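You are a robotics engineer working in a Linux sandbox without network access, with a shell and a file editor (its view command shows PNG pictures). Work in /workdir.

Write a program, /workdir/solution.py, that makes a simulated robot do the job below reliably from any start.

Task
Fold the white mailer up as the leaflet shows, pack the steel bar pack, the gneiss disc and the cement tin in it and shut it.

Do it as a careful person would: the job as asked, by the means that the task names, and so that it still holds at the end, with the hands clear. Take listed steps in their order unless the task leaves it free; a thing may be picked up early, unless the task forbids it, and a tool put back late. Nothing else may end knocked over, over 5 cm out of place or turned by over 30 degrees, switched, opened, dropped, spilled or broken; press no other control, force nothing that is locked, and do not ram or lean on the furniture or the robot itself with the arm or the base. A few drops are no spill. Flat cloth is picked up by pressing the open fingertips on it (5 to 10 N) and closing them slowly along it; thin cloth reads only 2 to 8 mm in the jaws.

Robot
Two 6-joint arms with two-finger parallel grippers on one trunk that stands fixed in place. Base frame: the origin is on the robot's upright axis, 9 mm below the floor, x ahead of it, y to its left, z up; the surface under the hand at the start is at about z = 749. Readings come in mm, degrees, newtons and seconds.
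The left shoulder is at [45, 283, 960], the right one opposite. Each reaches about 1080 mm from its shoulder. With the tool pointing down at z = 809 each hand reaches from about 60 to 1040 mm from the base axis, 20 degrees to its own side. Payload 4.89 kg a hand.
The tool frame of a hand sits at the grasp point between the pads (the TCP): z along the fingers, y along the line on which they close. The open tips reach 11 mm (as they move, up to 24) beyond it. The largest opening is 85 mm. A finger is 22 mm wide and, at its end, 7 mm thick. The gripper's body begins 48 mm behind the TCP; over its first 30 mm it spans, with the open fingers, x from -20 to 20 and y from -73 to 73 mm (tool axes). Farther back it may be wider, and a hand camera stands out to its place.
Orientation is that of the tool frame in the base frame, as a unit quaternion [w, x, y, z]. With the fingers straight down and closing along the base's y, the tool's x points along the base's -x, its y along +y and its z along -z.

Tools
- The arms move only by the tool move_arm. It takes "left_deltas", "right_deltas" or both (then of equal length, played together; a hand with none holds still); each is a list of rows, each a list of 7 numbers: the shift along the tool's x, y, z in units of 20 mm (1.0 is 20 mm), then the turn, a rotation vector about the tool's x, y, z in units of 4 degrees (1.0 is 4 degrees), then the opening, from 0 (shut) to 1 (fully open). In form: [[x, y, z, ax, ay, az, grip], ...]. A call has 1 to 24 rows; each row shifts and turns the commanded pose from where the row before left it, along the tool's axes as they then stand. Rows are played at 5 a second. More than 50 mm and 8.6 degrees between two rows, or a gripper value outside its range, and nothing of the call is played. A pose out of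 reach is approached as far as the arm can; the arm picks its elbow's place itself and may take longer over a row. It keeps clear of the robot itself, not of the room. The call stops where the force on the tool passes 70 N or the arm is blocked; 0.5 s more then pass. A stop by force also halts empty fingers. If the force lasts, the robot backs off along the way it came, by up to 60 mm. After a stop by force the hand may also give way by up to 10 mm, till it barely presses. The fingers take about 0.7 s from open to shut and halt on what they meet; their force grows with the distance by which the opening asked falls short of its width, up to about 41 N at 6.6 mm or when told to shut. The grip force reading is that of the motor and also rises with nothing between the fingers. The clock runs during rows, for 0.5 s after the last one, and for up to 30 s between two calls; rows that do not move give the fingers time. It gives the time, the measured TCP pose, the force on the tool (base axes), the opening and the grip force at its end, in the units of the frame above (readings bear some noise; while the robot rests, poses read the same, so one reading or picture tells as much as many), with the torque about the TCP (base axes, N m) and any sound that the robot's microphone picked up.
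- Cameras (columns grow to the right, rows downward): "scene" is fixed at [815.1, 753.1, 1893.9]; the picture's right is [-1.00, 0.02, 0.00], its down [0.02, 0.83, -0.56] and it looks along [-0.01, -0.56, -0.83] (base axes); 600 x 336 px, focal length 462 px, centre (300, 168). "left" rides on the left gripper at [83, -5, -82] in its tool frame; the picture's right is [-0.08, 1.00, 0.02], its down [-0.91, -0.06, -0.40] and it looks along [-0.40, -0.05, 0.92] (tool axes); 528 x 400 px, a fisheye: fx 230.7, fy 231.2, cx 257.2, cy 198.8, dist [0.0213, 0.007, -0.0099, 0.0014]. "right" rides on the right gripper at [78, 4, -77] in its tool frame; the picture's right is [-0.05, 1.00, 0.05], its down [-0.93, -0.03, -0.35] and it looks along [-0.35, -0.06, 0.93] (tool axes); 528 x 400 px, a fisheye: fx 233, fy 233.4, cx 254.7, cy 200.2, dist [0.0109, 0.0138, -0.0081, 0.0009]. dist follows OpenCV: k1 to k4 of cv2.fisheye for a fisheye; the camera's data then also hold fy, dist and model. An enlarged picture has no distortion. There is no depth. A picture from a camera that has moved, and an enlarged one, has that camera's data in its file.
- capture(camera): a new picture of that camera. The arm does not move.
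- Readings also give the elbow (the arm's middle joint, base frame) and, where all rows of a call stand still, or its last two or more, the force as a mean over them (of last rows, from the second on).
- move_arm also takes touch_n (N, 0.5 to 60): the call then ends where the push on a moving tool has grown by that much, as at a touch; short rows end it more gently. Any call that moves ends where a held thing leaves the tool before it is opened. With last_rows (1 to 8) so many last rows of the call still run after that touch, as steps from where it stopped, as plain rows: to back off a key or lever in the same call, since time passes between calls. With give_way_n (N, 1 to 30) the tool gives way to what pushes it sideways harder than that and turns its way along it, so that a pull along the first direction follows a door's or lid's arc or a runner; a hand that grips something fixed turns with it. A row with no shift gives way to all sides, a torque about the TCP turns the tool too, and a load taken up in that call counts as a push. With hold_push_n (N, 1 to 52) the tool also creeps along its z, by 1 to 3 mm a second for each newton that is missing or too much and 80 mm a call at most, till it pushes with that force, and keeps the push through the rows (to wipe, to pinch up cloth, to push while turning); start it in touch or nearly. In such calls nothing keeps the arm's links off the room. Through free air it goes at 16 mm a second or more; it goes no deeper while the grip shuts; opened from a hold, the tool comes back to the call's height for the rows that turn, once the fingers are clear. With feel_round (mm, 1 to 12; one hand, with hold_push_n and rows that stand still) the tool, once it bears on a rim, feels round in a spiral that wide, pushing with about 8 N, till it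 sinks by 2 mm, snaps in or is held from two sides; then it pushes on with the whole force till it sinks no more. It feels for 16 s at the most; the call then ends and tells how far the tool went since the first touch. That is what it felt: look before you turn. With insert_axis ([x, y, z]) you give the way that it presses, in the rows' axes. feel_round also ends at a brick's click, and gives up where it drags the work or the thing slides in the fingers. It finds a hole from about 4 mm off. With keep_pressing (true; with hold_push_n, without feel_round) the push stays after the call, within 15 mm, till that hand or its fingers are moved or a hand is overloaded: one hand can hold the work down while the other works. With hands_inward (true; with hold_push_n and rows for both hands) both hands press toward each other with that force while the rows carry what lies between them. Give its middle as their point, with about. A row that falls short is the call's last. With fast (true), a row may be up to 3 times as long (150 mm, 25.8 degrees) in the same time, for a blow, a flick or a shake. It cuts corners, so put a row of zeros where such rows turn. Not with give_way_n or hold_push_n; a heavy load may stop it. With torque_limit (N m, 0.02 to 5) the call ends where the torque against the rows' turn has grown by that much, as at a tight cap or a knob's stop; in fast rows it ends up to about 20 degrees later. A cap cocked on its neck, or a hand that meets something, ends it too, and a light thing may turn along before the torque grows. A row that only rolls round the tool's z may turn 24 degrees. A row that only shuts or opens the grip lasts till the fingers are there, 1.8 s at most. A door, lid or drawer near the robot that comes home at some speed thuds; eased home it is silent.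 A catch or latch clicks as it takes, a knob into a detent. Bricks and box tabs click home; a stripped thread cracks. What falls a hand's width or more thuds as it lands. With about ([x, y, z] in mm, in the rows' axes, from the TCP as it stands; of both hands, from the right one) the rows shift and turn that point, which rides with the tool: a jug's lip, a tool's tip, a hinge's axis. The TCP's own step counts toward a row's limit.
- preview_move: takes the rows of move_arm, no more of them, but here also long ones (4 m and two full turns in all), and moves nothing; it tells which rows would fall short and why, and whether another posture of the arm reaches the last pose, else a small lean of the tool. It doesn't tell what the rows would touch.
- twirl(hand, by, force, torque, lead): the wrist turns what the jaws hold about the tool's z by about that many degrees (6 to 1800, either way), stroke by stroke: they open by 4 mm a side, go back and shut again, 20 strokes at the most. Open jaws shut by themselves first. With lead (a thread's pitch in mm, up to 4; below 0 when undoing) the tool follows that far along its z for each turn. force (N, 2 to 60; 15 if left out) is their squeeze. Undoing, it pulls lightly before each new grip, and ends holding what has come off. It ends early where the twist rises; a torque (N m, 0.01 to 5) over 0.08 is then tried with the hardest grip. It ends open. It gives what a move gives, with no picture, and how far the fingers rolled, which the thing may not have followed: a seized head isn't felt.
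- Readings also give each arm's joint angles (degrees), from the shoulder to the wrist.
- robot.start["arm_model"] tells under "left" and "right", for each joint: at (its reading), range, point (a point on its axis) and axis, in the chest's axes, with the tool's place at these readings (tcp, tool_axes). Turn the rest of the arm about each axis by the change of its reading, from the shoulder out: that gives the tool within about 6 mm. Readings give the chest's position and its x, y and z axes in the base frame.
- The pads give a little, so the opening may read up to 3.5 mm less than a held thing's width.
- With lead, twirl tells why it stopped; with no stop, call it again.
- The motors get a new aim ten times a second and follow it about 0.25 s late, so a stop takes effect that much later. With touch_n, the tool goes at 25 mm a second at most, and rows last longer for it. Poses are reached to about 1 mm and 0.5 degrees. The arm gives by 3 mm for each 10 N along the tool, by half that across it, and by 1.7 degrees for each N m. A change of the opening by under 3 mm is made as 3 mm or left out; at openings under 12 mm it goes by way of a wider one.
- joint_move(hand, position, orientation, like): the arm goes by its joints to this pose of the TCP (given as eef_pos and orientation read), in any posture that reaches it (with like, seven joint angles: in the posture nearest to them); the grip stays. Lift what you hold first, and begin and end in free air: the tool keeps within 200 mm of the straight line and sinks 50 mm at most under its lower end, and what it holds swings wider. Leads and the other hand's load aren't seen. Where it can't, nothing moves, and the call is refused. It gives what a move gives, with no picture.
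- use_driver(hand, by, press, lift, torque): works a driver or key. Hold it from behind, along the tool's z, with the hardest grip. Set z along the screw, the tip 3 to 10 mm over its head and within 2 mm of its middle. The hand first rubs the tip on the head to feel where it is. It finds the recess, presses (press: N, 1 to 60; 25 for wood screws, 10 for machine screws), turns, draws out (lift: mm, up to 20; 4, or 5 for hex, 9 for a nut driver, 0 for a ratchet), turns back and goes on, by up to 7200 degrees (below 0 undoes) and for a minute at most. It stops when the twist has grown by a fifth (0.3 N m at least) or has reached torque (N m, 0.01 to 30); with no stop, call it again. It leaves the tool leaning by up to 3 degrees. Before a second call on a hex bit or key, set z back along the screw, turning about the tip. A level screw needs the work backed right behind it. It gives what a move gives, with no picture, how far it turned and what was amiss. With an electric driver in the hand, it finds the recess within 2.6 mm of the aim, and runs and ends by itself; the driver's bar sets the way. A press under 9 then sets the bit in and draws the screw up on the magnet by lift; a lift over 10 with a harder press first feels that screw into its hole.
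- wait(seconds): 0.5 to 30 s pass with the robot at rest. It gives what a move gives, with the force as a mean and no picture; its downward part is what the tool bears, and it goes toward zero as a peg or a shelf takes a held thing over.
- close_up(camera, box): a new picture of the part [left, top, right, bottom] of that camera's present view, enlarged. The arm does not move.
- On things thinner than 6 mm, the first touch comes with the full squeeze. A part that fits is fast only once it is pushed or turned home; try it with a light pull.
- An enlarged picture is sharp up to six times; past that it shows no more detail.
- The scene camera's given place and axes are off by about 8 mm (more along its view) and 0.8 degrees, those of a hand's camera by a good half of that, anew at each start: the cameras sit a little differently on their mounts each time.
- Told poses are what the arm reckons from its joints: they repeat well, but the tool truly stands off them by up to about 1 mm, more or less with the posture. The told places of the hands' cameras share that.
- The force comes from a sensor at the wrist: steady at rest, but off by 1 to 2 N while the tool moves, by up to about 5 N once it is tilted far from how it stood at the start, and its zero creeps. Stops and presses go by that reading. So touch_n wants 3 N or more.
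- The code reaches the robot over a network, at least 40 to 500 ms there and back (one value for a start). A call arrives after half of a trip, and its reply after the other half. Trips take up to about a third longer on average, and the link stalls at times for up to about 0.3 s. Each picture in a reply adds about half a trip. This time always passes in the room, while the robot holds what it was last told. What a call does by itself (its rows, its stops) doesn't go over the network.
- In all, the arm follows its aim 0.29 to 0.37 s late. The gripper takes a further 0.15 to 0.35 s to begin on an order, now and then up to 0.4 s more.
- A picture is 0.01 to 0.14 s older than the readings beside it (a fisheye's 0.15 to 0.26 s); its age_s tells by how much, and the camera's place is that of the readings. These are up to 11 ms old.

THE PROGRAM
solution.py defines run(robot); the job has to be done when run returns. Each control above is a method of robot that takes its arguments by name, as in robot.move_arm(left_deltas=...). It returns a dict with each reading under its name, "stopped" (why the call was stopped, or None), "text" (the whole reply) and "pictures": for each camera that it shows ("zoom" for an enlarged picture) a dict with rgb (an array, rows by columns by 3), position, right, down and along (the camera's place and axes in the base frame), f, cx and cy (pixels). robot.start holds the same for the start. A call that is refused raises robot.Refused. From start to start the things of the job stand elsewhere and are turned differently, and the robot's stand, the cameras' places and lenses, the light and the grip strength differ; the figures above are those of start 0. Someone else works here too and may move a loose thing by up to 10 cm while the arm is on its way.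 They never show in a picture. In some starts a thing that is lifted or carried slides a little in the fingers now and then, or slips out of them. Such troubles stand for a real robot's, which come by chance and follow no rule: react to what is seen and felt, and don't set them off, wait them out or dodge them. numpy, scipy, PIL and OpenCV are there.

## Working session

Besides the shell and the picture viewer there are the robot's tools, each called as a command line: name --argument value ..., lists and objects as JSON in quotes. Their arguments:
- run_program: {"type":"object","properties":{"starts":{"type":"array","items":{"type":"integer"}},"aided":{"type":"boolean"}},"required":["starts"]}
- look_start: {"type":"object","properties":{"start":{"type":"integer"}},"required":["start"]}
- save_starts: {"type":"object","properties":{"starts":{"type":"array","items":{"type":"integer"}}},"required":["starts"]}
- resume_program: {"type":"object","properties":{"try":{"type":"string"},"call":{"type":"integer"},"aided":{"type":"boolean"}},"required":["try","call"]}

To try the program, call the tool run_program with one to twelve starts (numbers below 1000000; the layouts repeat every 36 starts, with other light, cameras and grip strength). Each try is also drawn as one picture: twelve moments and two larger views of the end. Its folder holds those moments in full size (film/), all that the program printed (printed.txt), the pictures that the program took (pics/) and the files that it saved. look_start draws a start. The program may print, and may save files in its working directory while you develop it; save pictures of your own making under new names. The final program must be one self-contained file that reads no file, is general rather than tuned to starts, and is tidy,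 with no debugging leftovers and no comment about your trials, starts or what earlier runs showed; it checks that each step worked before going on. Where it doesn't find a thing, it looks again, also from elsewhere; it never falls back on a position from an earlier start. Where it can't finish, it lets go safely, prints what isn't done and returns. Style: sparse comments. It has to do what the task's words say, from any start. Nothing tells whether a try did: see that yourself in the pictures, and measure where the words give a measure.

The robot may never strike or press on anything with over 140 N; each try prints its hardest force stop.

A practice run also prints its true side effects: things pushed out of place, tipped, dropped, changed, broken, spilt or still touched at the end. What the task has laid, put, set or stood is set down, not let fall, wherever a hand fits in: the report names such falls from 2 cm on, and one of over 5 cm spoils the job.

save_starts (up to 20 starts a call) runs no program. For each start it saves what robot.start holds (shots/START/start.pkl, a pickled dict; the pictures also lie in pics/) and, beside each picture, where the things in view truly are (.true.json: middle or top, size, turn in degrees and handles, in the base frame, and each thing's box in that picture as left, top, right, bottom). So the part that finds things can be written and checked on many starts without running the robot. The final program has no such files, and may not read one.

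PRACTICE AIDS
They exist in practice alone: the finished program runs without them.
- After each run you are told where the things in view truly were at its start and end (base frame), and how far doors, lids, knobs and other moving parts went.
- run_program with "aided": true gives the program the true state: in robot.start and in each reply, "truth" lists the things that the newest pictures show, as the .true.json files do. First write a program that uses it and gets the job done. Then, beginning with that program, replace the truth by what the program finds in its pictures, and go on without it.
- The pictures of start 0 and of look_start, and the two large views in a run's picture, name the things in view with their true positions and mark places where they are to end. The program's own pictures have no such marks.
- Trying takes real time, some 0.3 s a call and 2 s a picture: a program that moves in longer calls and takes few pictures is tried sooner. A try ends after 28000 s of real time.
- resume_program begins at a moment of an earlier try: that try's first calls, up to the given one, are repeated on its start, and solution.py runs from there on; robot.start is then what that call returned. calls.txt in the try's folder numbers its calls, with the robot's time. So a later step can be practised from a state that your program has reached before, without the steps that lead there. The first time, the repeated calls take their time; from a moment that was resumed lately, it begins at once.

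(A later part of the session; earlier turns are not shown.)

```bash
cd /workdir && cat src/34_shape.py src/38_slide.py src/39_poses.py
```

```text
# ---------------------------------------------------------------- the half-folded mailer

LEAST_FIT = 0.35


def rim_of(outline, heights, spacing=6.0):
    """Points round an outline at these heights, each with the direction of the rim there."""
    samples = []
    for a, b in zip(np.array(outline), np.roll(outline, -1, 0)):
        count = max(round(np.linalg.norm(b - a) / spacing), 1)
        samples += [(*(a + (b - a) * (i + 0.5) / count), z, *unit(b - a), 0) for i in range(count) for z in heights]
    return np.reshape(samples, (-1, 2, 3))


def on_crease(name, points):
    _, crease, axis, outline = PANELS[name]
    near = [cv2.pointPolygonTest(np.float32(outline), tuple(p[:2]), True) > -1 for p in points]
    return near & (abs((points - vec(*crease, 0)) @ np.cross(axis, Z)) < 1)


RIMS = {name: rim_of(panel[3], (0, CARD)) for name, panel in PANELS.items()}
CREASES = {name: {other: on_crease(other, rim[:, 0]) for other, panel in PANELS.items() if panel[0] and name in (other, panel[0])}
           for name, rim in RIMS.items()}
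PANEL_MASKS = {name: cv2.fillPoly(np.zeros((1300, 1300), np.uint8), [np.int32(np.round(np.multiply(panel[3], 2))) + 650], 1) > 0
               for name, panel in PANELS.items()}


def carried_by(name):
    """A panel and all those that hang on it."""
    return [name] + [below for child, panel in PANELS.items() if panel[0] == name for below in carried_by(child)]


def rims_in_sight(eye, angles, names):
    """The cut edges and bent creases of these panels that no panel hides from a point in the box frame."""
    frames, rims = panel_frames(angles), []
    for name in names:
        flat = np.any([points & (abs(angles[other]) < 25) for other, points in CREASES[name].items()], axis=0)
        rims.append(RIMS[name][~flat] @ frames[name][:3, :3].T + [frames[name][:3, 3], 0 * Z])
    rims = np.concatenate(rims)
    for name, mask in PANEL_MASKS.items():
        unfold = np.linalg.inv(frames[name])
        points = apply(unfold, rims[:, 0])
        rays = unit(apply(unfold, eye) - points)
        way = (vec(0, CARD)[:, None] - points[:, 2]) / (rays[:, 2] + 1e-9)
        at = np.int32(np.clip(2 * (points + way[..., None] * rays) + 650.5, 0, 1299))
        rims = rims[~((way > 1) & mask[at[..., 1], at[..., 0]]).any(0)]
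    return rims


def places_around(T, xs, ys, yaws):
    shifts = np.array([frame((x, y, 0)) for x in xs for y in ys])
    return (T @ shifts[:, None] @ np.array([flat_frame(0, 0, 0, yaw) for yaw in yaws])).reshape(-1, 4, 4)


class Edges:
    """The edges that a view shows, blurred by so many pixels."""

    def __init__(self, view, blur=0.9):
        layers = (blurred(brightness(view.rgb), blur), 3 * blurred(greenness(view.rgb), blur + 0.5))
        self.view, self.slopes = view, np.float32(np.stack([np.gradient(layer, axis=axis) for axis in (1, 0) for layer in layers], -1) * blur)

    def evidence(self, places, rims):
        """For rims laid in each place: above 0 at each point where an edge runs along them, NaN where unseen."""
        points, ways = (rims[:, k] @ places[:, :3, :3].transpose(0, 2, 1) for k in (0, 1))
        points += places[:, None, :3, 3]
        at = self.view.pixels(points)
        dx, dy = np.moveaxis(unit(self.view.pixels(points + ways) - at + 1e-9), -1, 0)[..., None]
        slope = cv2.remap(self.slopes, np.float32(at), None, cv2.INTER_LINEAR, borderValue=(np.nan,) * 4)
        across, along = (np.linalg.norm(slope[..., :2] * a + slope[..., 2:] * b, axis=-1) for a, b in ((dy, -dx), (dx, dy)))
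        return np.log1p(np.minimum(across / (along + 0.015), 12)) - 0.8

    def of_mailer(self, places, angles, names=PANELS, stride=1):
        eye = apply(np.linalg.inv(places[len(places) // 2]), self.view.pose()[:3, 3])
        rims = rims_in_sight(eye, angles, names)[::stride]
        return self.evidence(places, rims) if len(rims) else np.zeros((len(places), 0))


def support(edges, *args, **kwargs):
    return sum(np.nansum(e.of_mailer(*args, **kwargs), -1) for e in edges)


def fit_mailer(edges, T, angles, ranges):
    """The box frame and those crease angles that have a range, fitted to the edges; first how well they fit."""
    expected, angles = angles, dict(angles)

    def merit(name, angle):
        score = support(edges, T[None], {**angles, name: angle}, carried_by(name))[0]
        return max(score, score * 2) if abs(angle - expected[name]) < 16 else score
    for reaches in ((8, 4, 2), (2, 1)):
        for steps in (np.linspace(-reach, reach, 5) for reach in reaches):
            places = places_around(T, steps, steps, steps / 2)
            T = places[support(edges, places, angles).argmax()]
        for name in (name for name in PANELS if name in ranges):
            trials = np.arange(*ranges[name], 3) if reaches[0] > 2 else angles[name] + np.arange(-3, 4)
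            angles[name] = max(trials, key=partial(merit, name))
    evidence = np.concatenate([e.of_mailer(T[None], angles)[0] for e in edges])
    return np.nansum(evidence) / max(np.isfinite(evidence).sum(), len(evidence) / 2), T, angles


def search_mailer(views, T, angles):
    """Where, far and wide around a frame, the mailer with these crease angles fits best."""
    edges, steps = [Edges(view, 2.5) for view in views], np.arange(-126, 127, 7)
    turned = [places_around(T, steps, steps, [yaw]) for yaw in range(-45, 46, 5)]
    scores = [support(edges, places, angles, stride=7) for places in turned]
    return np.concatenate(turned)[np.argmax(scores)]


def find_in_tray(thing, view, box, others):
    """The thing's place in the tray, or None. The grey disc is told from the card by the round edge of its top."""
    floor = box @ frame(CARD * Z)
    if thing.name != DISC:
        found = find_thing(thing.name, [view], grid(floor, (-150, 151), (-120, 121), 3.0), others)
        inside = found and (abs(apply(np.linalg.inv(box), found.middle)[:2]) < (85, 50)).all()
        return found.place if inside else None
    rim = rim_of([thing.width / 2 * vec(cos(a), sin(a)) for a in range(0, 360, 8)], [THING_HEIGHT])
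    places = places_around(floor, *(np.arange(thing.width / 2 - wall, wall - thing.width / 2) for wall in (96, 61)), [-90])
    for other in others:
        places = places[np.linalg.norm(places[:, :3, 3] - other.middle, axis=1) > 40]
    scores = np.nansum(Edges(view, 1.2).evidence(places, rim), -1) / len(rim)
    log("   in tray", round(scores.max(), 2))
    return places[scores.argmax()] if scores.max() > 0.18 else None


# ---------------------------------------------------------------- sliding the flat blank

# The inner corners on the blank's right, each as two edges: a point and the outward normal.
NOOKS = {
    "wing": [((115, 121.2), (0.069, 0.998)), ((110, 136), (0.573, -0.819))],
    "front": [((156.3, -80), (1, 0)), ((160, -63), (0, -1))],
    "back": [((156.3, 80), (1, 0)), ((160, 63), (0, 1))],
    "flap": [((86.5, 260), (1, 0)), ((118, 229.3), (0.329, 0.944))],
}
CAGES = [(("wing", 1), ("wing", -1))] + [(("front", s), (other, -s)) for other in ("wing", "flap", "back") for s in HAND]
FINGERTIP = np.stack(np.meshgrid(np.linspace(-11, 11, 23), np.linspace(-PAD, PAD, 15), (0, -1.5, -3)), -1).reshape(-1, 3)


def seat(side, blank, nook, gap=0):
    """The pose with the shut fingers on the table in a nook, a gap from both its edges; None if out of reach."""
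    points, normals = np.moveaxis(np.array(NOOKS[nook[0]]) * (nook[1], 1), 1, 0)
    edges = (points * normals).sum(1)
    out = blank[:3, :2] @ np.linalg.solve(normals, (1, 1))
    for pose in leanings(side, apply(blank, (*np.linalg.solve(normals, edges + 12), 0))):
        tip = (FINGERTIP + tip_length(0) * Z) @ (blank[:3, :3].T @ pose[:3, :3]).T
        foot = tip[tip[:, 2] <= tip[:, 2].min() + CARD, :2]
        pose[:3, 3] = apply(blank, (*np.linalg.solve(normals, edges - (foot @ normals.T).min(0)), -tip[:, 2].min()))
        if joint_room(side, np.array([pose, frame(7 * out) @ pose @ frame(-130 * Z)])).min() > 3:
            return frame(gap * out) @ pose
    return None


def route_between(start, goal):
    """The blank's frames on its way: it is slid to just behind the goal, turned there and slid on."""
    first = np.linalg.inv(goal) @ start
    yaw = bearing(first[:3, 0])
    turning = BLANK_MIDDLE + min(abs(yaw), 35) * Y
    stations = np.array([[*apply(first, BLANK_MIDDLE), yaw], [*turning, yaw], [*turning, 0], [*BLANK_MIDDLE - 2 * Y, 0]])
    steps = [stations[:1]]
    for a, b in zip(stations, stations[1:]):
        steps.append(np.linspace(a, b, int(np.linalg.norm((b - a) * (1, 1, 1, 3)) / 15) + 2)[1:])
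    return [goal @ flat_frame(*step) @ frame(-BLANK_MIDDLE) for step in np.concatenate(steps)]


def choose_cage(route):
    """A nook for each hand, such that both can go farthest along the route, and how far that is."""
    def possible(blank, nooks):
        right, left = (seat(side, blank, nooks[side]) for side in HAND)
        return right is not None and left is not None and left[1, 3] - right[1, 3] > 110
    best = ({}, 0)
    for nooks in [dict(zip(HAND, cage[::order])) for cage in CAGES for order in (1, -1)]:
        count = next((i for i, blank in enumerate(route) if not possible(blank, nooks)), len(route))
        if count > best[1]:
            best = (nooks, count)
        if count == len(route):
            break
    return best


def choose_push(blank, goal):
    """For a blank that only the left hand reaches: a nook from which to push it through its middle, and its way."""
    options = []
    for nook in [(name, s) for name in NOOKS for s in HAND]:
        pose = seat(-1, blank, nook)
        if pose is not None:
            way = unit((apply(blank, BLANK_MIDDLE) - apply(pose, tip_length(0) * Z)) * (1, 1, 0))
            route = [frame(distance * way) @ blank for distance in range(0, 91, 15)]
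            if all(seat(-1, step, nook) is not None for step in route):
                options.append((way @ (apply(goal, BLANK_MIDDLE) - apply(blank, BLANK_MIDDLE)), {-1: nook}, route))
    if not options:
        raise Failed("the blank is out of reach")
    return max(options, key=lambda option: option[0])[1:]


# ---------------------------------------------------------------- hand poses in the box frame

PACKING_LEAN = 15
STRADDLE = 70


def outward(side):
    """The bearing that keeps a hand's camera on its own side."""
    return 90 - 90 * side


def back_pose(side, angle, r, x, lean, gap):
    """The shut fingers, a gap under the back wall and lid at r from the wall's crease."""
    point = outside("back", {"back": angle}, x, HALF_DEPTH + r) + gap * vec(0, sin(angle), -cos(angle))
    return mirrored(side, hand_pose(point, lean, np.interp(angle, (20, 80), (25, 0))))


def floor_pose(z):
    """The open fingers on the floor, with the hand low enough for the lid to swing over it."""
    return hand_pose((0, -36, z), (0, -50), opening=FULL_OPENING, corner=(11, 0))


def prop_pose(angle):
    """The right hand's shut fingers behind the top of the flap, with the back wall at that angle."""
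    return hand_pose(outside("back", {"back": angle}, 50, END_Y - 18), (25, 0.6 * (90 - angle)), 0, corner=(0, 13))


def front_pose(side, angle, r):
    """The shut fingers under the front wall, r from its crease: first their back, later their tips."""
    point = outside("front", {"front": angle}, side * 40, -HALF_DEPTH - r)
    lean = (side * 12, np.interp(angle, (70, 120), (-22, -30)))
    thickness, depth = np.interp(angle, (100, 125), (13, PAD)), np.interp(angle, (60, 75, 100, 125), (20, 6, 6, 0))
    return hand_pose(point, lean, outward(side), corner=(0, -side * thickness)) @ frame(depth * Z)


def ear_pose(side, end, angle, r):
    """The shut fingers behind an ear. At the back the hand starts out leaning, to pass under the lid's wing."""
    x = EAR_X + r * cos(angle) + 13 * sin(angle)
    y = HALF_DEPTH + 2 - r * sin(angle) + 13 * cos(angle)
    ducked = np.interp(angle, (20, 100), (1, 0)) * (end > 0)
    lean = (side * (20 + 15 * ducked), -8 * (end > 0) - 10 * ducked)
    return hand_pose((side * x, end * y + 8 * ducked, 20), lean, side * 60 * ducked - 90)


def side_pose(side, angle, r):
    """The back of the shut fingers under the edge of a side panel."""
    point = outside(("outer", side), {("outer", side): angle}, side * (SIDE_X + r), 0)
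    lean = side * vec(np.interp(angle, (20, 80), (30, 15)), np.interp(angle, (20, 80), (14, 0)))
    return hand_pose(point, lean, corner=(0, side * 13)) @ frame(25 * Z)


def wing_pose(side, angle, r):
    gap = np.interp(angle, (120, 170), (14, 9))
    tip = (side * (WING_X + r * cos(angle) + gap * sin(angle)), HALF_DEPTH - r * sin(angle) + gap * cos(angle), 140)
    lean = (side * np.interp(angle, (0, 90, 170), (20, 28, 20)), np.interp(angle, (100, 160), (-10, -35)))
    return hand_pose(tip, lean, outward(side))


def flap_pose(side, angle=0, back=90):
    """The fingers on both faces of the flap, with the lid in line with the back wall."""
    upright = hand_pose((side * 40, HALF_DEPTH, 214), (side * 25, 0), outward(side))
    return panel_frames({"back": back, "flap": angle})["flap"] @ np.linalg.inv(panel_frames({"back": 90})["flap"]) @ upright


def pinch_pose(side, y=-HALF_DEPTH, z=41):
    """The fingers on both faces of the front wall."""
    return hand_pose((side * 50, y, z), (side * 25, 0), outward(side))


def tray_pose(x, y, z, spin=0):
    """The shut fingers in the tray, leaning clear of the lid and the side walls."""
    return hand_pose((x, y, z), (np.interp(x, (-72, -25, 25, 72), (17, 0, 0, -17)), -PACKING_LEAN), spin - 90)


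def lid_pose(angle, gap):
    """The right hand's shut fingers, a gap behind the lid."""
    point = outside("lid", {"back": 90, "lid": angle}, 15, LID_Y + 100) + gap * vec(0, cos(angle), sin(angle))
    return hand_pose(point, (10, np.interp(angle, (0, 40), (12, 0))), 0, corner=(0, np.interp(angle, (20, 60), (12, PAD))))


def tuck_pose(lid, flap, r):
    """One of the right hand's open fingers on the flap, r from its crease, and the other on the lid."""
    angles = {"back": 90, "lid": lid, "flap": flap}
    behind = np.sqrt(STRADDLE ** 2 - (r * sin(flap)) ** 2) - r * cos(flap) - CARD
    front, rear = outside("flap", angles, 15, FLAP_Y + r), outside("lid", angles, 15, FLAP_Y - behind)
    return hand_pose(front, (0, -bearing((rear - front)[1:])), 0, STRADDLE, (0, STRADDLE / 2))


def least_room(places, poses):
    return np.min([joint_room(side, places @ pose) for side, pose in poses], axis=0)


def back_room(side, places):
    """The joints' room, with the box frame at these places, if this hand raises the back wall."""
    return least_room(places, [(side, back_pose(side, 114, 52, 0, (0, 30), 7)), (side, back_pose(side, 12, 225, 68, (42, 20), 25)),
                               (-side, floor_pose(20)), (-side, floor_pose(-6))])


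def front_room(side, places):
    knuckle = places @ vec(side * 55 + 20, -208, 0, 1)
    return np.minimum(joint_room(side, places @ front_pose(side, 0, 72)), knuckle[..., 0] - PLATE_X)


def blank_room(places):
    """The joints' least room while the walls and ears are folded."""
    ears = [(s, ear_pose(s, *pose)) for s in HAND for pose in ((1, -28, 88), (-1, -28, 88), (1, 0, 105))]
    return np.min([least_room(places, ears)] + [np.maximum(room(1, places), room(-1, places)) for room in (back_room, front_room)], axis=0)


def tray_gap(places, centres, radii):
    """How far balls stay from the tray, its upright lid and its spread wings, at each of these places."""
    centres = (centres - places[..., None, :3, 3]) @ places[..., :3, :3]
    blocks = (((0, 0, 0), (105, 64, 66)), ((0, 62, 150), (87, 3, 91)), ((0, 62, 124), (145, 3, 56)))
    return np.min([np.linalg.norm(np.maximum(abs(centres - middle) - half, 0), axis=-1) - radii for middle, half in blocks], axis=(0, -1))


def off_tray(side, box, poses):
    """How far the gripper, its camera and the wrist stay from the tray in these poses."""
    balls = vec((0, 35, 5, 12), (0, -35, 5, 12), (0, 50, -50, 25), (0, -50, -50, 25), (83, 0, -82, 28), (-8, 0, -100, 48), (0, 0, -180, 45))
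    gripper = np.array([apply(pose, balls[:, :3]) for pose in poses])
    return min(tray_gap(box, gripper, balls[:, 3]).min(), tray_gap(box, *wrist_balls(side, poses)).min())


def beside_tray(side, box, pose):
    x, y, _ = apply(np.linalg.inv(box), pose[:3, 3])
    return frame(box[:3, :2] @ (side * max(265 - side * x, 0), min(200 - y, 0))) @ pose


def tray_room(places):
    """The arms' least room from the side walls on."""
    poses = [(1, flap_pose(1, 88)), (1, prop_pose(60)), (-1, tray_pose(70, 4, 9))] + [
        (s, pose) for s in HAND for pose in (side_pose(s, 14, 150), wing_pose(s, -14, 85), flap_pose(s) @ frame(-55 * Z), flap_pose(s))]
    return np.minimum(least_room(places, poses), tray_gap(places, *wrist_balls(1, places @ tray_pose(12, 28, 5))))
```

```bash
cd /workdir && cat src/40_job.py src/45_carry.py
```

```text
# ---------------------------------------------------------------- the job

OVERHANG_Y = -80.0
LOOKOUTS = [{-1: ((-600, 170), -90), 1: ((-200, 300), -90)},
            {-1: ((-760, 130), -20), 1: ((-360, 170), -10)},
            {-1: ((-520, 130), -160), 1: ((-280, 250), 50)}]


class Job:
    def __init__(self, robot):
        self.robot, self.arms = robot, Arms(robot)
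        self.mounts = {side: np.zeros(6) for side in HAND}
        self.box = self.table = self.station = self.shift = None
        self.things = {}
        self.angles = dict.fromkeys(PANELS, 0.0)

    @property
    def flat(self):
        return self.angles["back"] < 20

    def at(self, *args, **kwargs):
        return self.box @ hand_pose(*args, **kwargs)

    def local(self, point):
        return apply(np.linalg.inv(self.box), point)

    def away_from(self, place):
        off = np.linalg.inv(place) @ self.box
        return max(abs(off[0, 3]) / 3, abs(off[1, 3]), abs(bearing(off[:3, 0])) * 2)

    def go(self, side, *path, **options):
        return self.arms.move({side: list(path)}, **options)

    def nudged(self, side, *shift):
        return self.arms.shifted(side, self.box[:3, :3] @ vec(*shift))

    def aside(self, side):
        return self.at((side * 220, -70, 170), (side * 15, 0))

    def view(self, reading, side):
        return View(reading["pictures"][HAND[side]], side, self.mounts[side], self.arms.pose(side), self.arms.width(side))

    def look(self, *sides):
        self.arms.come_to_rest()
        return [self.view(self.robot.capture(camera=HAND[side]), side) for side in sides or HAND]

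    # ------------------------------------------------------------ looking round

    def lookout(self, side, number=0, shift=(0, 0)):
        spot, camera = LOOKOUTS[number][side]
        tip, home = apply(self.table.frame, (*np.add(spot, shift), 290)), vec(500, -side * 200, self.box[2, 3] + 290)
        camera += bearing(self.table.frame[:3, 0])
        return first_in_reach(side, (pose for point in np.linspace(tip, home, 8) for pose in leanings(side, point, camera)))

    def look_round(self, shift=(0, 0)):
        views = []
        for number in reversed(range(len(LOOKOUTS))):
            self.travel({side: self.lookout(side, number, shift) for side in HAND}, 0)
            views += self.look()
        return views

    def find_blank(self, views, around, reach):
        outline = outline_of(PANELS)
        blank = search_outline(views, outline, around, reach, range(0, 360, 4))
        return blank if max(settle([view], blank, outline, (20, 8, 4))[1] for view in views) > 0.5 else None

    def survey(self):
        """Finds the blank, the table and the things, feels the table's height and calibrates the cameras."""
        views, around = [self.view(self.robot.start, side) for side in HAND], flat_frame(680, 200, 745, 0)
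        for x in (600, 700, None):
            self.box = self.find_blank(views, around, 450)
            if self.box is not None:
                break
            if x is None:
                raise Failed("the flat mailer was not found")
            self.arms.move({side: [hand_pose((x, 100 - side * 200, 1050), (-15, 0), 180)] for side in HAND}, opening=0)
            views = self.look()
        self.box = calibrate(views, self.box, 8)
        self.table = Table(views, self.box)
        views += self.look_round()
        self.map_table(views, 8)
        self.box[2, 3] = self.feel_table()
        self.arms.low = self.box[2, 3] + 85
        self.map_table(views, 0.3)
        self.choose_places()

    def map_table(self, views, height_spread):
        self.box = calibrate(views, self.box, height_spread)
        self.table = Table(views, self.box)
        self.table.refine_edge(views, self.box)
        self.things = {}
        for name in TINTS:
            self.seek(name, views)

    def others(self, name):
        return [thing for thing in self.things.values() if thing.name != name]

    def seek(self, name, views):
        """Finds a thing anywhere on the table, from more places if these views do not show it."""
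        for shift in ((-70, 60), (90, -50), None):
            thing = find_thing(name, views, self.table.cells[:135], self.others(name), self.box if self.flat else None)
            if thing:
                self.things[name] = thing
                return thing
            if shift:
                views = self.look_round(shift)
        raise Failed(f"the {name} was not found")

    def feel_table(self):
        cells = grid(self.table.frame, (-300, -59), (60, 400), 20).reshape(-1, 3)
        room = np.minimum.reduce([off_blank(self.box, cells)] + [np.linalg.norm(cells - t.middle, axis=1) - 40 for t in self.things.values()])
        spot = cells[np.argmax(np.minimum(room, 90) - np.linalg.norm(self.table.local(cells) - (-200, 150, 0), axis=1) / 10)]
        self.go(1, first_in_reach(1, leanings(1, spot + 30 * Z)))
        if not self.go(1, self.arms.shifted(1, -55 * Z), speed=12, touch_n=5):
            raise Failed("the table was not felt where it was seen")
        height = self.arms.tip(1)[2]
        self.go(1, self.lookout(1))
        return height

    # ------------------------------------------------------------ making room and placing the blank

    def choose_places(self):
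        """Picks near places for the two stages of the work where the arms have good room."""
        stations = np.arange(-800, -149, 5.0)
        room = blank_room(np.array([self.table.frame @ frame((u, -OVERHANG_Y, 0)) for u in stations]))
        way = abs(stations - self.table.local(apply(self.box, BLANK_MIDDLE))[0])
        self.station = stations[np.argmax(np.minimum(ndimage.minimum_filter1d(room, 9), 15) - way / 500)]
        shifts = np.array([flat_frame(x, y + SIDE_X * sin(yaw), 0, yaw) for x in np.arange(-100, min(101, -170 - self.station), 10)
                           for y in range(0, 121, 10) for yaw in range(0, 36, 5)])
        way = np.linalg.norm(shifts[:, :3, 3], axis=1) + 100 * shifts[:, 1, 0]
        self.shift = shifts[np.argmax(np.minimum(tray_room(self.work_place() @ shifts), 15) - way / 50)]

    def work_place(self):
        """On the table's edge, which the front wall overhangs."""
        return self.table.frame @ frame((self.station, -OVERHANG_Y, 0))

    def tray_place(self):
        return self.work_place() @ self.shift

    def hand_for(self, room, preferred):
        return max(HAND, key=lambda side: min(room(side, self.work_place()), 12) + (side == preferred))

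    def clearance(self, points):
        """How far the points are from where the mailer and the hands will pass."""
        x, y, _ = np.moveaxis(apply(np.linalg.inv(self.tray_place()), points), -1, 0)
        around_tray = np.maximum(abs(x) - 180, y - 240)
        if not self.flat:
            return around_tray
        zones, goal = [around_tray, np.maximum(abs(x) - 300, y - 100)], self.work_place()
        x, y, _ = np.moveaxis(apply(np.linalg.inv(goal), points) * (self.hand_for(back_room, 1), 1, 1), -1, 0)
        zones += [np.maximum(abs(x) - 280, y - 170), np.maximum(abs(x - 60) - 240, y - np.where(x > 60, 390, 340))]
        return np.minimum.reduce(zones + [off_blank(blank, points) - min(2 * i, 25) for i, blank in enumerate(route_between(self.box, goal))])

    def free_spots(self, thing):
        """Where a thing may wait, the nearest places first."""
        cells, room = self.table.cells[::4, ::4].reshape(-1, 3), self.table.room[::4, ::4].ravel()
        u, v, _ = self.table.local(cells).T
        free = (room > 85) & (u < -55) & (u > 55 - self.table.length) & (v > 55) & (self.clearance(cells) > 50)
        for other in self.others(thing.name):
            free &= np.linalg.norm(cells - other.middle, axis=1) > 105
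        return cells[free][np.argsort(np.linalg.norm(cells[free] - thing.middle, axis=1))]

    def make_room(self):
        for _ in range(8):
            in_the_way = [thing for thing in self.things.values() if self.clearance(thing.middle) < thing.width / 2 + 8]
            if not in_the_way:
                return
            self.park(max(in_the_way, key=lambda thing: self.table.local(thing.middle)[1]).name)
        raise Failed("the things could not be moved out of the blank's way")

    def find_box(self, views, panels):
        """Brings the box frame up to date from those panels that lie flat. Returns how far it has moved."""
        outline, before = outline_of(panels), self.box
        self.box, agreed = settle(views, before, outline)
        if agreed < 0.75:
            found = settle(views, search_outline(views, outline, before, 150, range(-45, 46, 3), 4.0), outline)
            self.box, agreed = max((self.box, agreed), found, key=lambda fit: fit[1])
        log("   box agreed", round(agreed, 2))
        if agreed < 0.5:
            raise Failed("the mailer was lost from sight")
        corners = lifted([(-150, 0), (150, 0)], 0)
        return np.linalg.norm(apply(self.box, corners) - apply(before, corners), axis=1).max()

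    def slide(self, nooks, route):
        """Sets the shut fingers down in nooks of the blank's outline and takes it along the route."""
        arms = self.arms

        def seats(blanks, gap, height):
            return {s: [frame((height + level[s]) * Z) @ seat(s, blank, nooks[s], gap) for blank in blanks] for s in nooks}
        level = dict.fromkeys(nooks, 0)
        above = seats(route[:1], 7, 8)
        arms.move({s: [path[0] @ frame(-110 * Z)] for s, path in above.items()}, opening=0)
        if self.find_box(self.look(), PANELS) > 3:
            return
        arms.move(above)
        arms.move(seats(route[:1], 7, -2), speed=15, rest=2)
        level = {s: arms.pose(s)[2, 3] - above[s][0][2, 3] + 8 for s in nooks}
        self.trace("down")
        if max(level.values()) < 2.2:
            # Unless they bear on the table, the fingertips climb onto the card.
            level = {s: level[s] + np.clip((arms.force(s)[2] - 7) / 4, 0, 1.5) for s in nooks}
            paths, s = seats(route, 1, -2.5), min(nooks)
            arms.move(paths, speed=25, touch_n=35)
            self.box = route[np.argmin([np.linalg.norm((pose - arms.pose(s))[:3, 3]) for pose in paths[s]])]
            self.trace("slid")
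            arms.move(seats([self.box], 4, 3), speed=25)
        arms.move({s: [arms.aim[s] @ frame(-130 * Z)] for s in nooks})
        self.find_box(self.look(), PANELS)

    def study_blank(self):
        """Looks at the blank and the table's edge from close by, and calibrates the cameras on it anew."""
        views = []
        for x, y, lean, camera in ((150, 130, -16, 35), (170, 50, -6, -90)):
            poses = {s: [self.at((s * x, y, 170), (s * 3, lean), 90 - s * (90 - camera + (40 if s < 0 < camera else 0)))] for s in HAND}
            self.arms.move(poses, opening=0)
            views += self.look()
        self.find_box(views[2:], PANELS)
        self.box = calibrate(views, self.box, 0.1)
        self.table.refine_edge(views, self.box)

    def place_blank(self):
        for _ in range(25):
            if self.away_from(self.work_place()) < 15:
                for name in TINTS:
                    if not self.ready_for_packing(self.things[name], self.things[name].place):
                        self.park(name)
                self.study_blank()
                self.trace("studied")
                if self.away_from(self.work_place()) < 6:
                    return
            self.make_room()
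            route = route_between(self.box, self.work_place())
            nooks, count = choose_cage(route)
            log("   cage", nooks, count, len(route))
            self.slide(*((nooks, route[:count]) if count > min(3, len(route) - 1) else choose_push(self.box, self.work_place())))
        raise Failed("the blank could not be brought to the table's edge")

    # ------------------------------------------------------------ carrying things

    def grasp_merit(self, side, thing, place, camera, lean, later=False):
        """Above 0 where the arm reaches this grasp of the thing at that place and the fingers have room."""
        pose = place @ thing.grasp(camera, lean)
        room = joint_room(side, np.array([pose, pose @ frame(-100 * Z), frame(30 * Z) @ pose])).min()
        reach = thing.span(camera) / 2 + 16
        fingers = apply(pose, [(0, -reach, 15), (0, reach, 15)])
        gaps = [np.linalg.norm(fingers - other.middle, axis=1).min() - other.length / 2 - 12 for other in self.others(thing.name)]
        merit = min(room, 20, 300 - side * place[1, 3], *gaps)
        if later or not self.flat:
            box = self.tray_place() if self.flat else self.box
            way = np.linspace(frame(30 * Z) @ pose, beside_tray(side, box, frame(30 * Z) @ pose), 7)
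            merit = min(merit, off_tray(side, box, np.array([pose, pose @ frame(-100 * Z), *way])) - 7)
        elif merit > 0 and off_blank(self.box, fingers).min() < 14:
            merit /= 4
        return merit / (1 + abs(lean) / 30 + abs(lean_and_roll(pose)[2]) / 120 + (thing.span(camera) - thing.width) / 10)

    def side_of(self, point):
        return 1 if apply(np.linalg.inv(self.tray_place()), point)[0] > 0 else -1

    def grasps(self, thing, sides, leans):
        """The hand, the camera's bearing and the lean of each possible grasp, the best first."""
        cameras = range(0, 360, 15) if thing.name != PACK else range(0, 360, 90 if thing.length < 75 and len(leans) > 1 else 180)
        options = [(side == self.side_of(thing.middle), self.grasp_merit(side, thing, thing.place, camera, lean), side, camera, lean)
                   for side in sides for camera in cameras for lean in leans]
        return [option[2:] for option in sorted(options, reverse=True) if option[1] > 0]

    def parking_options(self, thing):
        spots = self.free_spots(thing)
        for leans in ((0, 15, -15), (24, -28), (-40, -40)):
            for hand in (self.side_of(thing.middle), -self.side_of(thing.middle)):
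                near = spots[np.linalg.norm(spots[:, :2] - (60, -420 * hand), axis=1) < 800 + 5 * abs(leans[1])][:50]
                for side, camera, lean in self.grasps(thing, [hand], leans)[:10]:
                    roll = lean_and_roll(thing.place @ thing.grasp(camera, lean))[2]
                    for spot, spin in itertools.product(near, (0, 25, -25, 50, -50, 75, -75)):
                        place = flat_frame(*spot, bearing(thing.place[:3, 0]) + spin)
                        if abs(roll + spin) < 175 and self.grasp_merit(side, thing, place, camera, lean) > 0:
                            yield side, camera, lean, place

    def ready_for_packing(self, thing, place):
        cameras = range(0, 360, 180 if thing.name == PACK else 45)
        return max(self.grasp_merit(self.side_of(place[:3, 3]), thing, place, camera, PACKING_LEAN, True) for camera in cameras) > 3

    def parking_plan(self, thing):
        """A hand, a grasp and a free place; if there is one, a place from which the thing can be taken for packing."""
        first = None
        for option in itertools.islice(self.parking_options(thing), 400):
            if self.ready_for_packing(thing, option[-1]):
                return option
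            first = first or option
        if first is None:
            raise Failed(f"there is no way to move the {thing.name} aside")
        return first

    def way_to(self, side, goal):
        """A path that keeps the hand and its camera clear of the upright lid."""
        ends = (self.arms.aim[side], goal)
        x, y, _ = self.local([pose[:3, 3] for pose in ends]).T
        if self.flat or y.max() < 0 or (y.min() > 170 and abs(x[1] - x[0]) < 60):
            return [goal]
        return [beside_tray(side, self.box, pose) for pose in ends] + [goal]

    def travel(self, goals, opening):
        self.arms.move({side: self.way_to(side, goal) for side, goal in goals.items()}, opening=opening, rest=1)

    def pick(self, name, side, camera, lean):
        """Looks at the thing from close by and lifts it. Gives False if it has moved or was missed."""
        arms, expected = self.arms, self.things[name]
        grasp = expected.place @ expected.grasp(camera, lean)
        self.travel({side: grasp @ frame(-100 * Z), -side: self.resting(-side)}, FULL_OPENING)
        cells = grid(frame(expected.middle), (-180, 181), (-180, 181), 3.0)
        thing = find_thing(name, self.look(side), cells, self.others(name), self.box if self.flat else None)
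        if thing is None:
            self.withdraw()
            self.seek(name, self.look())
            return False
        spin = wrap(2 * (bearing(thing.place[:3, 0]) - bearing(expected.place[:3, 0]))) / 2 * (name == PACK)
        thing.place = flat_frame(*thing.middle, bearing(expected.place[:3, 0]) + spin)
        self.things[name] = thing
        self.trace_thing(thing)
        if np.linalg.norm(thing.middle - expected.middle) > 15 or abs(spin) > 12:
            return False
        grasp, span = thing.place @ thing.grasp(camera, lean), thing.span(camera)
        if self.flat and off_blank(self.box, thing.middle) < span / 2 + 25:
            grasp = frame(1.5 * Z) @ grasp
        self.go(side, grasp @ frame(-28 * Z), opening=min(FULL_OPENING, span + 18), speed=120)
        if not self.go(side, grasp, touch_n=12) and abs(arms.grip(side, 0) - span) < 9:
            setattr(thing, "length" if camera % 180 == 90 and name == PACK else "width", arms.width(side) + 0.5)
            arms.carrier = side
            self.go(side, arms.shifted(side, 30 * Z), speed=100)
            return True
        arms.grip(side, FULL_OPENING)
        self.go(side, grasp @ frame(-100 * Z))
        return False

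    def set_down(self, side, pose, room):
        arms = self.arms
        self.go(side, frame(8 * Z) @ pose, speed=100)
        if arms.width(side) < 30:
            raise Failed("a thing slipped from the fingers")
        self.go(side, frame(-4 * Z) @ pose, speed=12, touch_n=8)
        self.trace("set down")
        arms.carrier = None
        arms.grip(side, min(FULL_OPENING, arms.width(side) + room))

    def recover(self, name):
        """Finds a thing again that has slipped from the fingers or had to be let go."""
        side = min(HAND, key=lambda s: self.arms.tip(s)[2])
        over_tray = not self.flat and abs(self.local(self.arms.tip(side))[:2]).max() < 135
        self.back_off()
        if over_tray:
            self.inspect()
            if self.look_in(self.things[name]):
                return
            self.withdraw()
        else:
            self.arms.grip(side, FULL_OPENING)
        self.seek(name, self.look())

    def resting(self, side):
        return hand_pose((420, -side * 580, self.box[2, 3] + 250), camera=180) if self.flat else self.aside(side)

    def withdraw(self):
        self.travel({side: self.lookout(side) for side in HAND}, 0)

    def park(self, name):
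        side, camera, lean, place = self.parking_plan(self.things[name])
        log("   park", name, side, camera, lean, self.table.local(place[:3, 3]))
        try:
            if self.pick(name, side, camera, lean):
                pose = place @ self.things[name].grasp(camera, lean)
                self.go(side, *self.way_to(side, frame(30 * Z) @ pose))
                self.set_down(side, pose, 18)
                self.things[name].place = place
                self.go(side, pose @ frame(-100 * Z))
        except Failed as error:
            log("!! failed:", error)
            self.recover(name)
```

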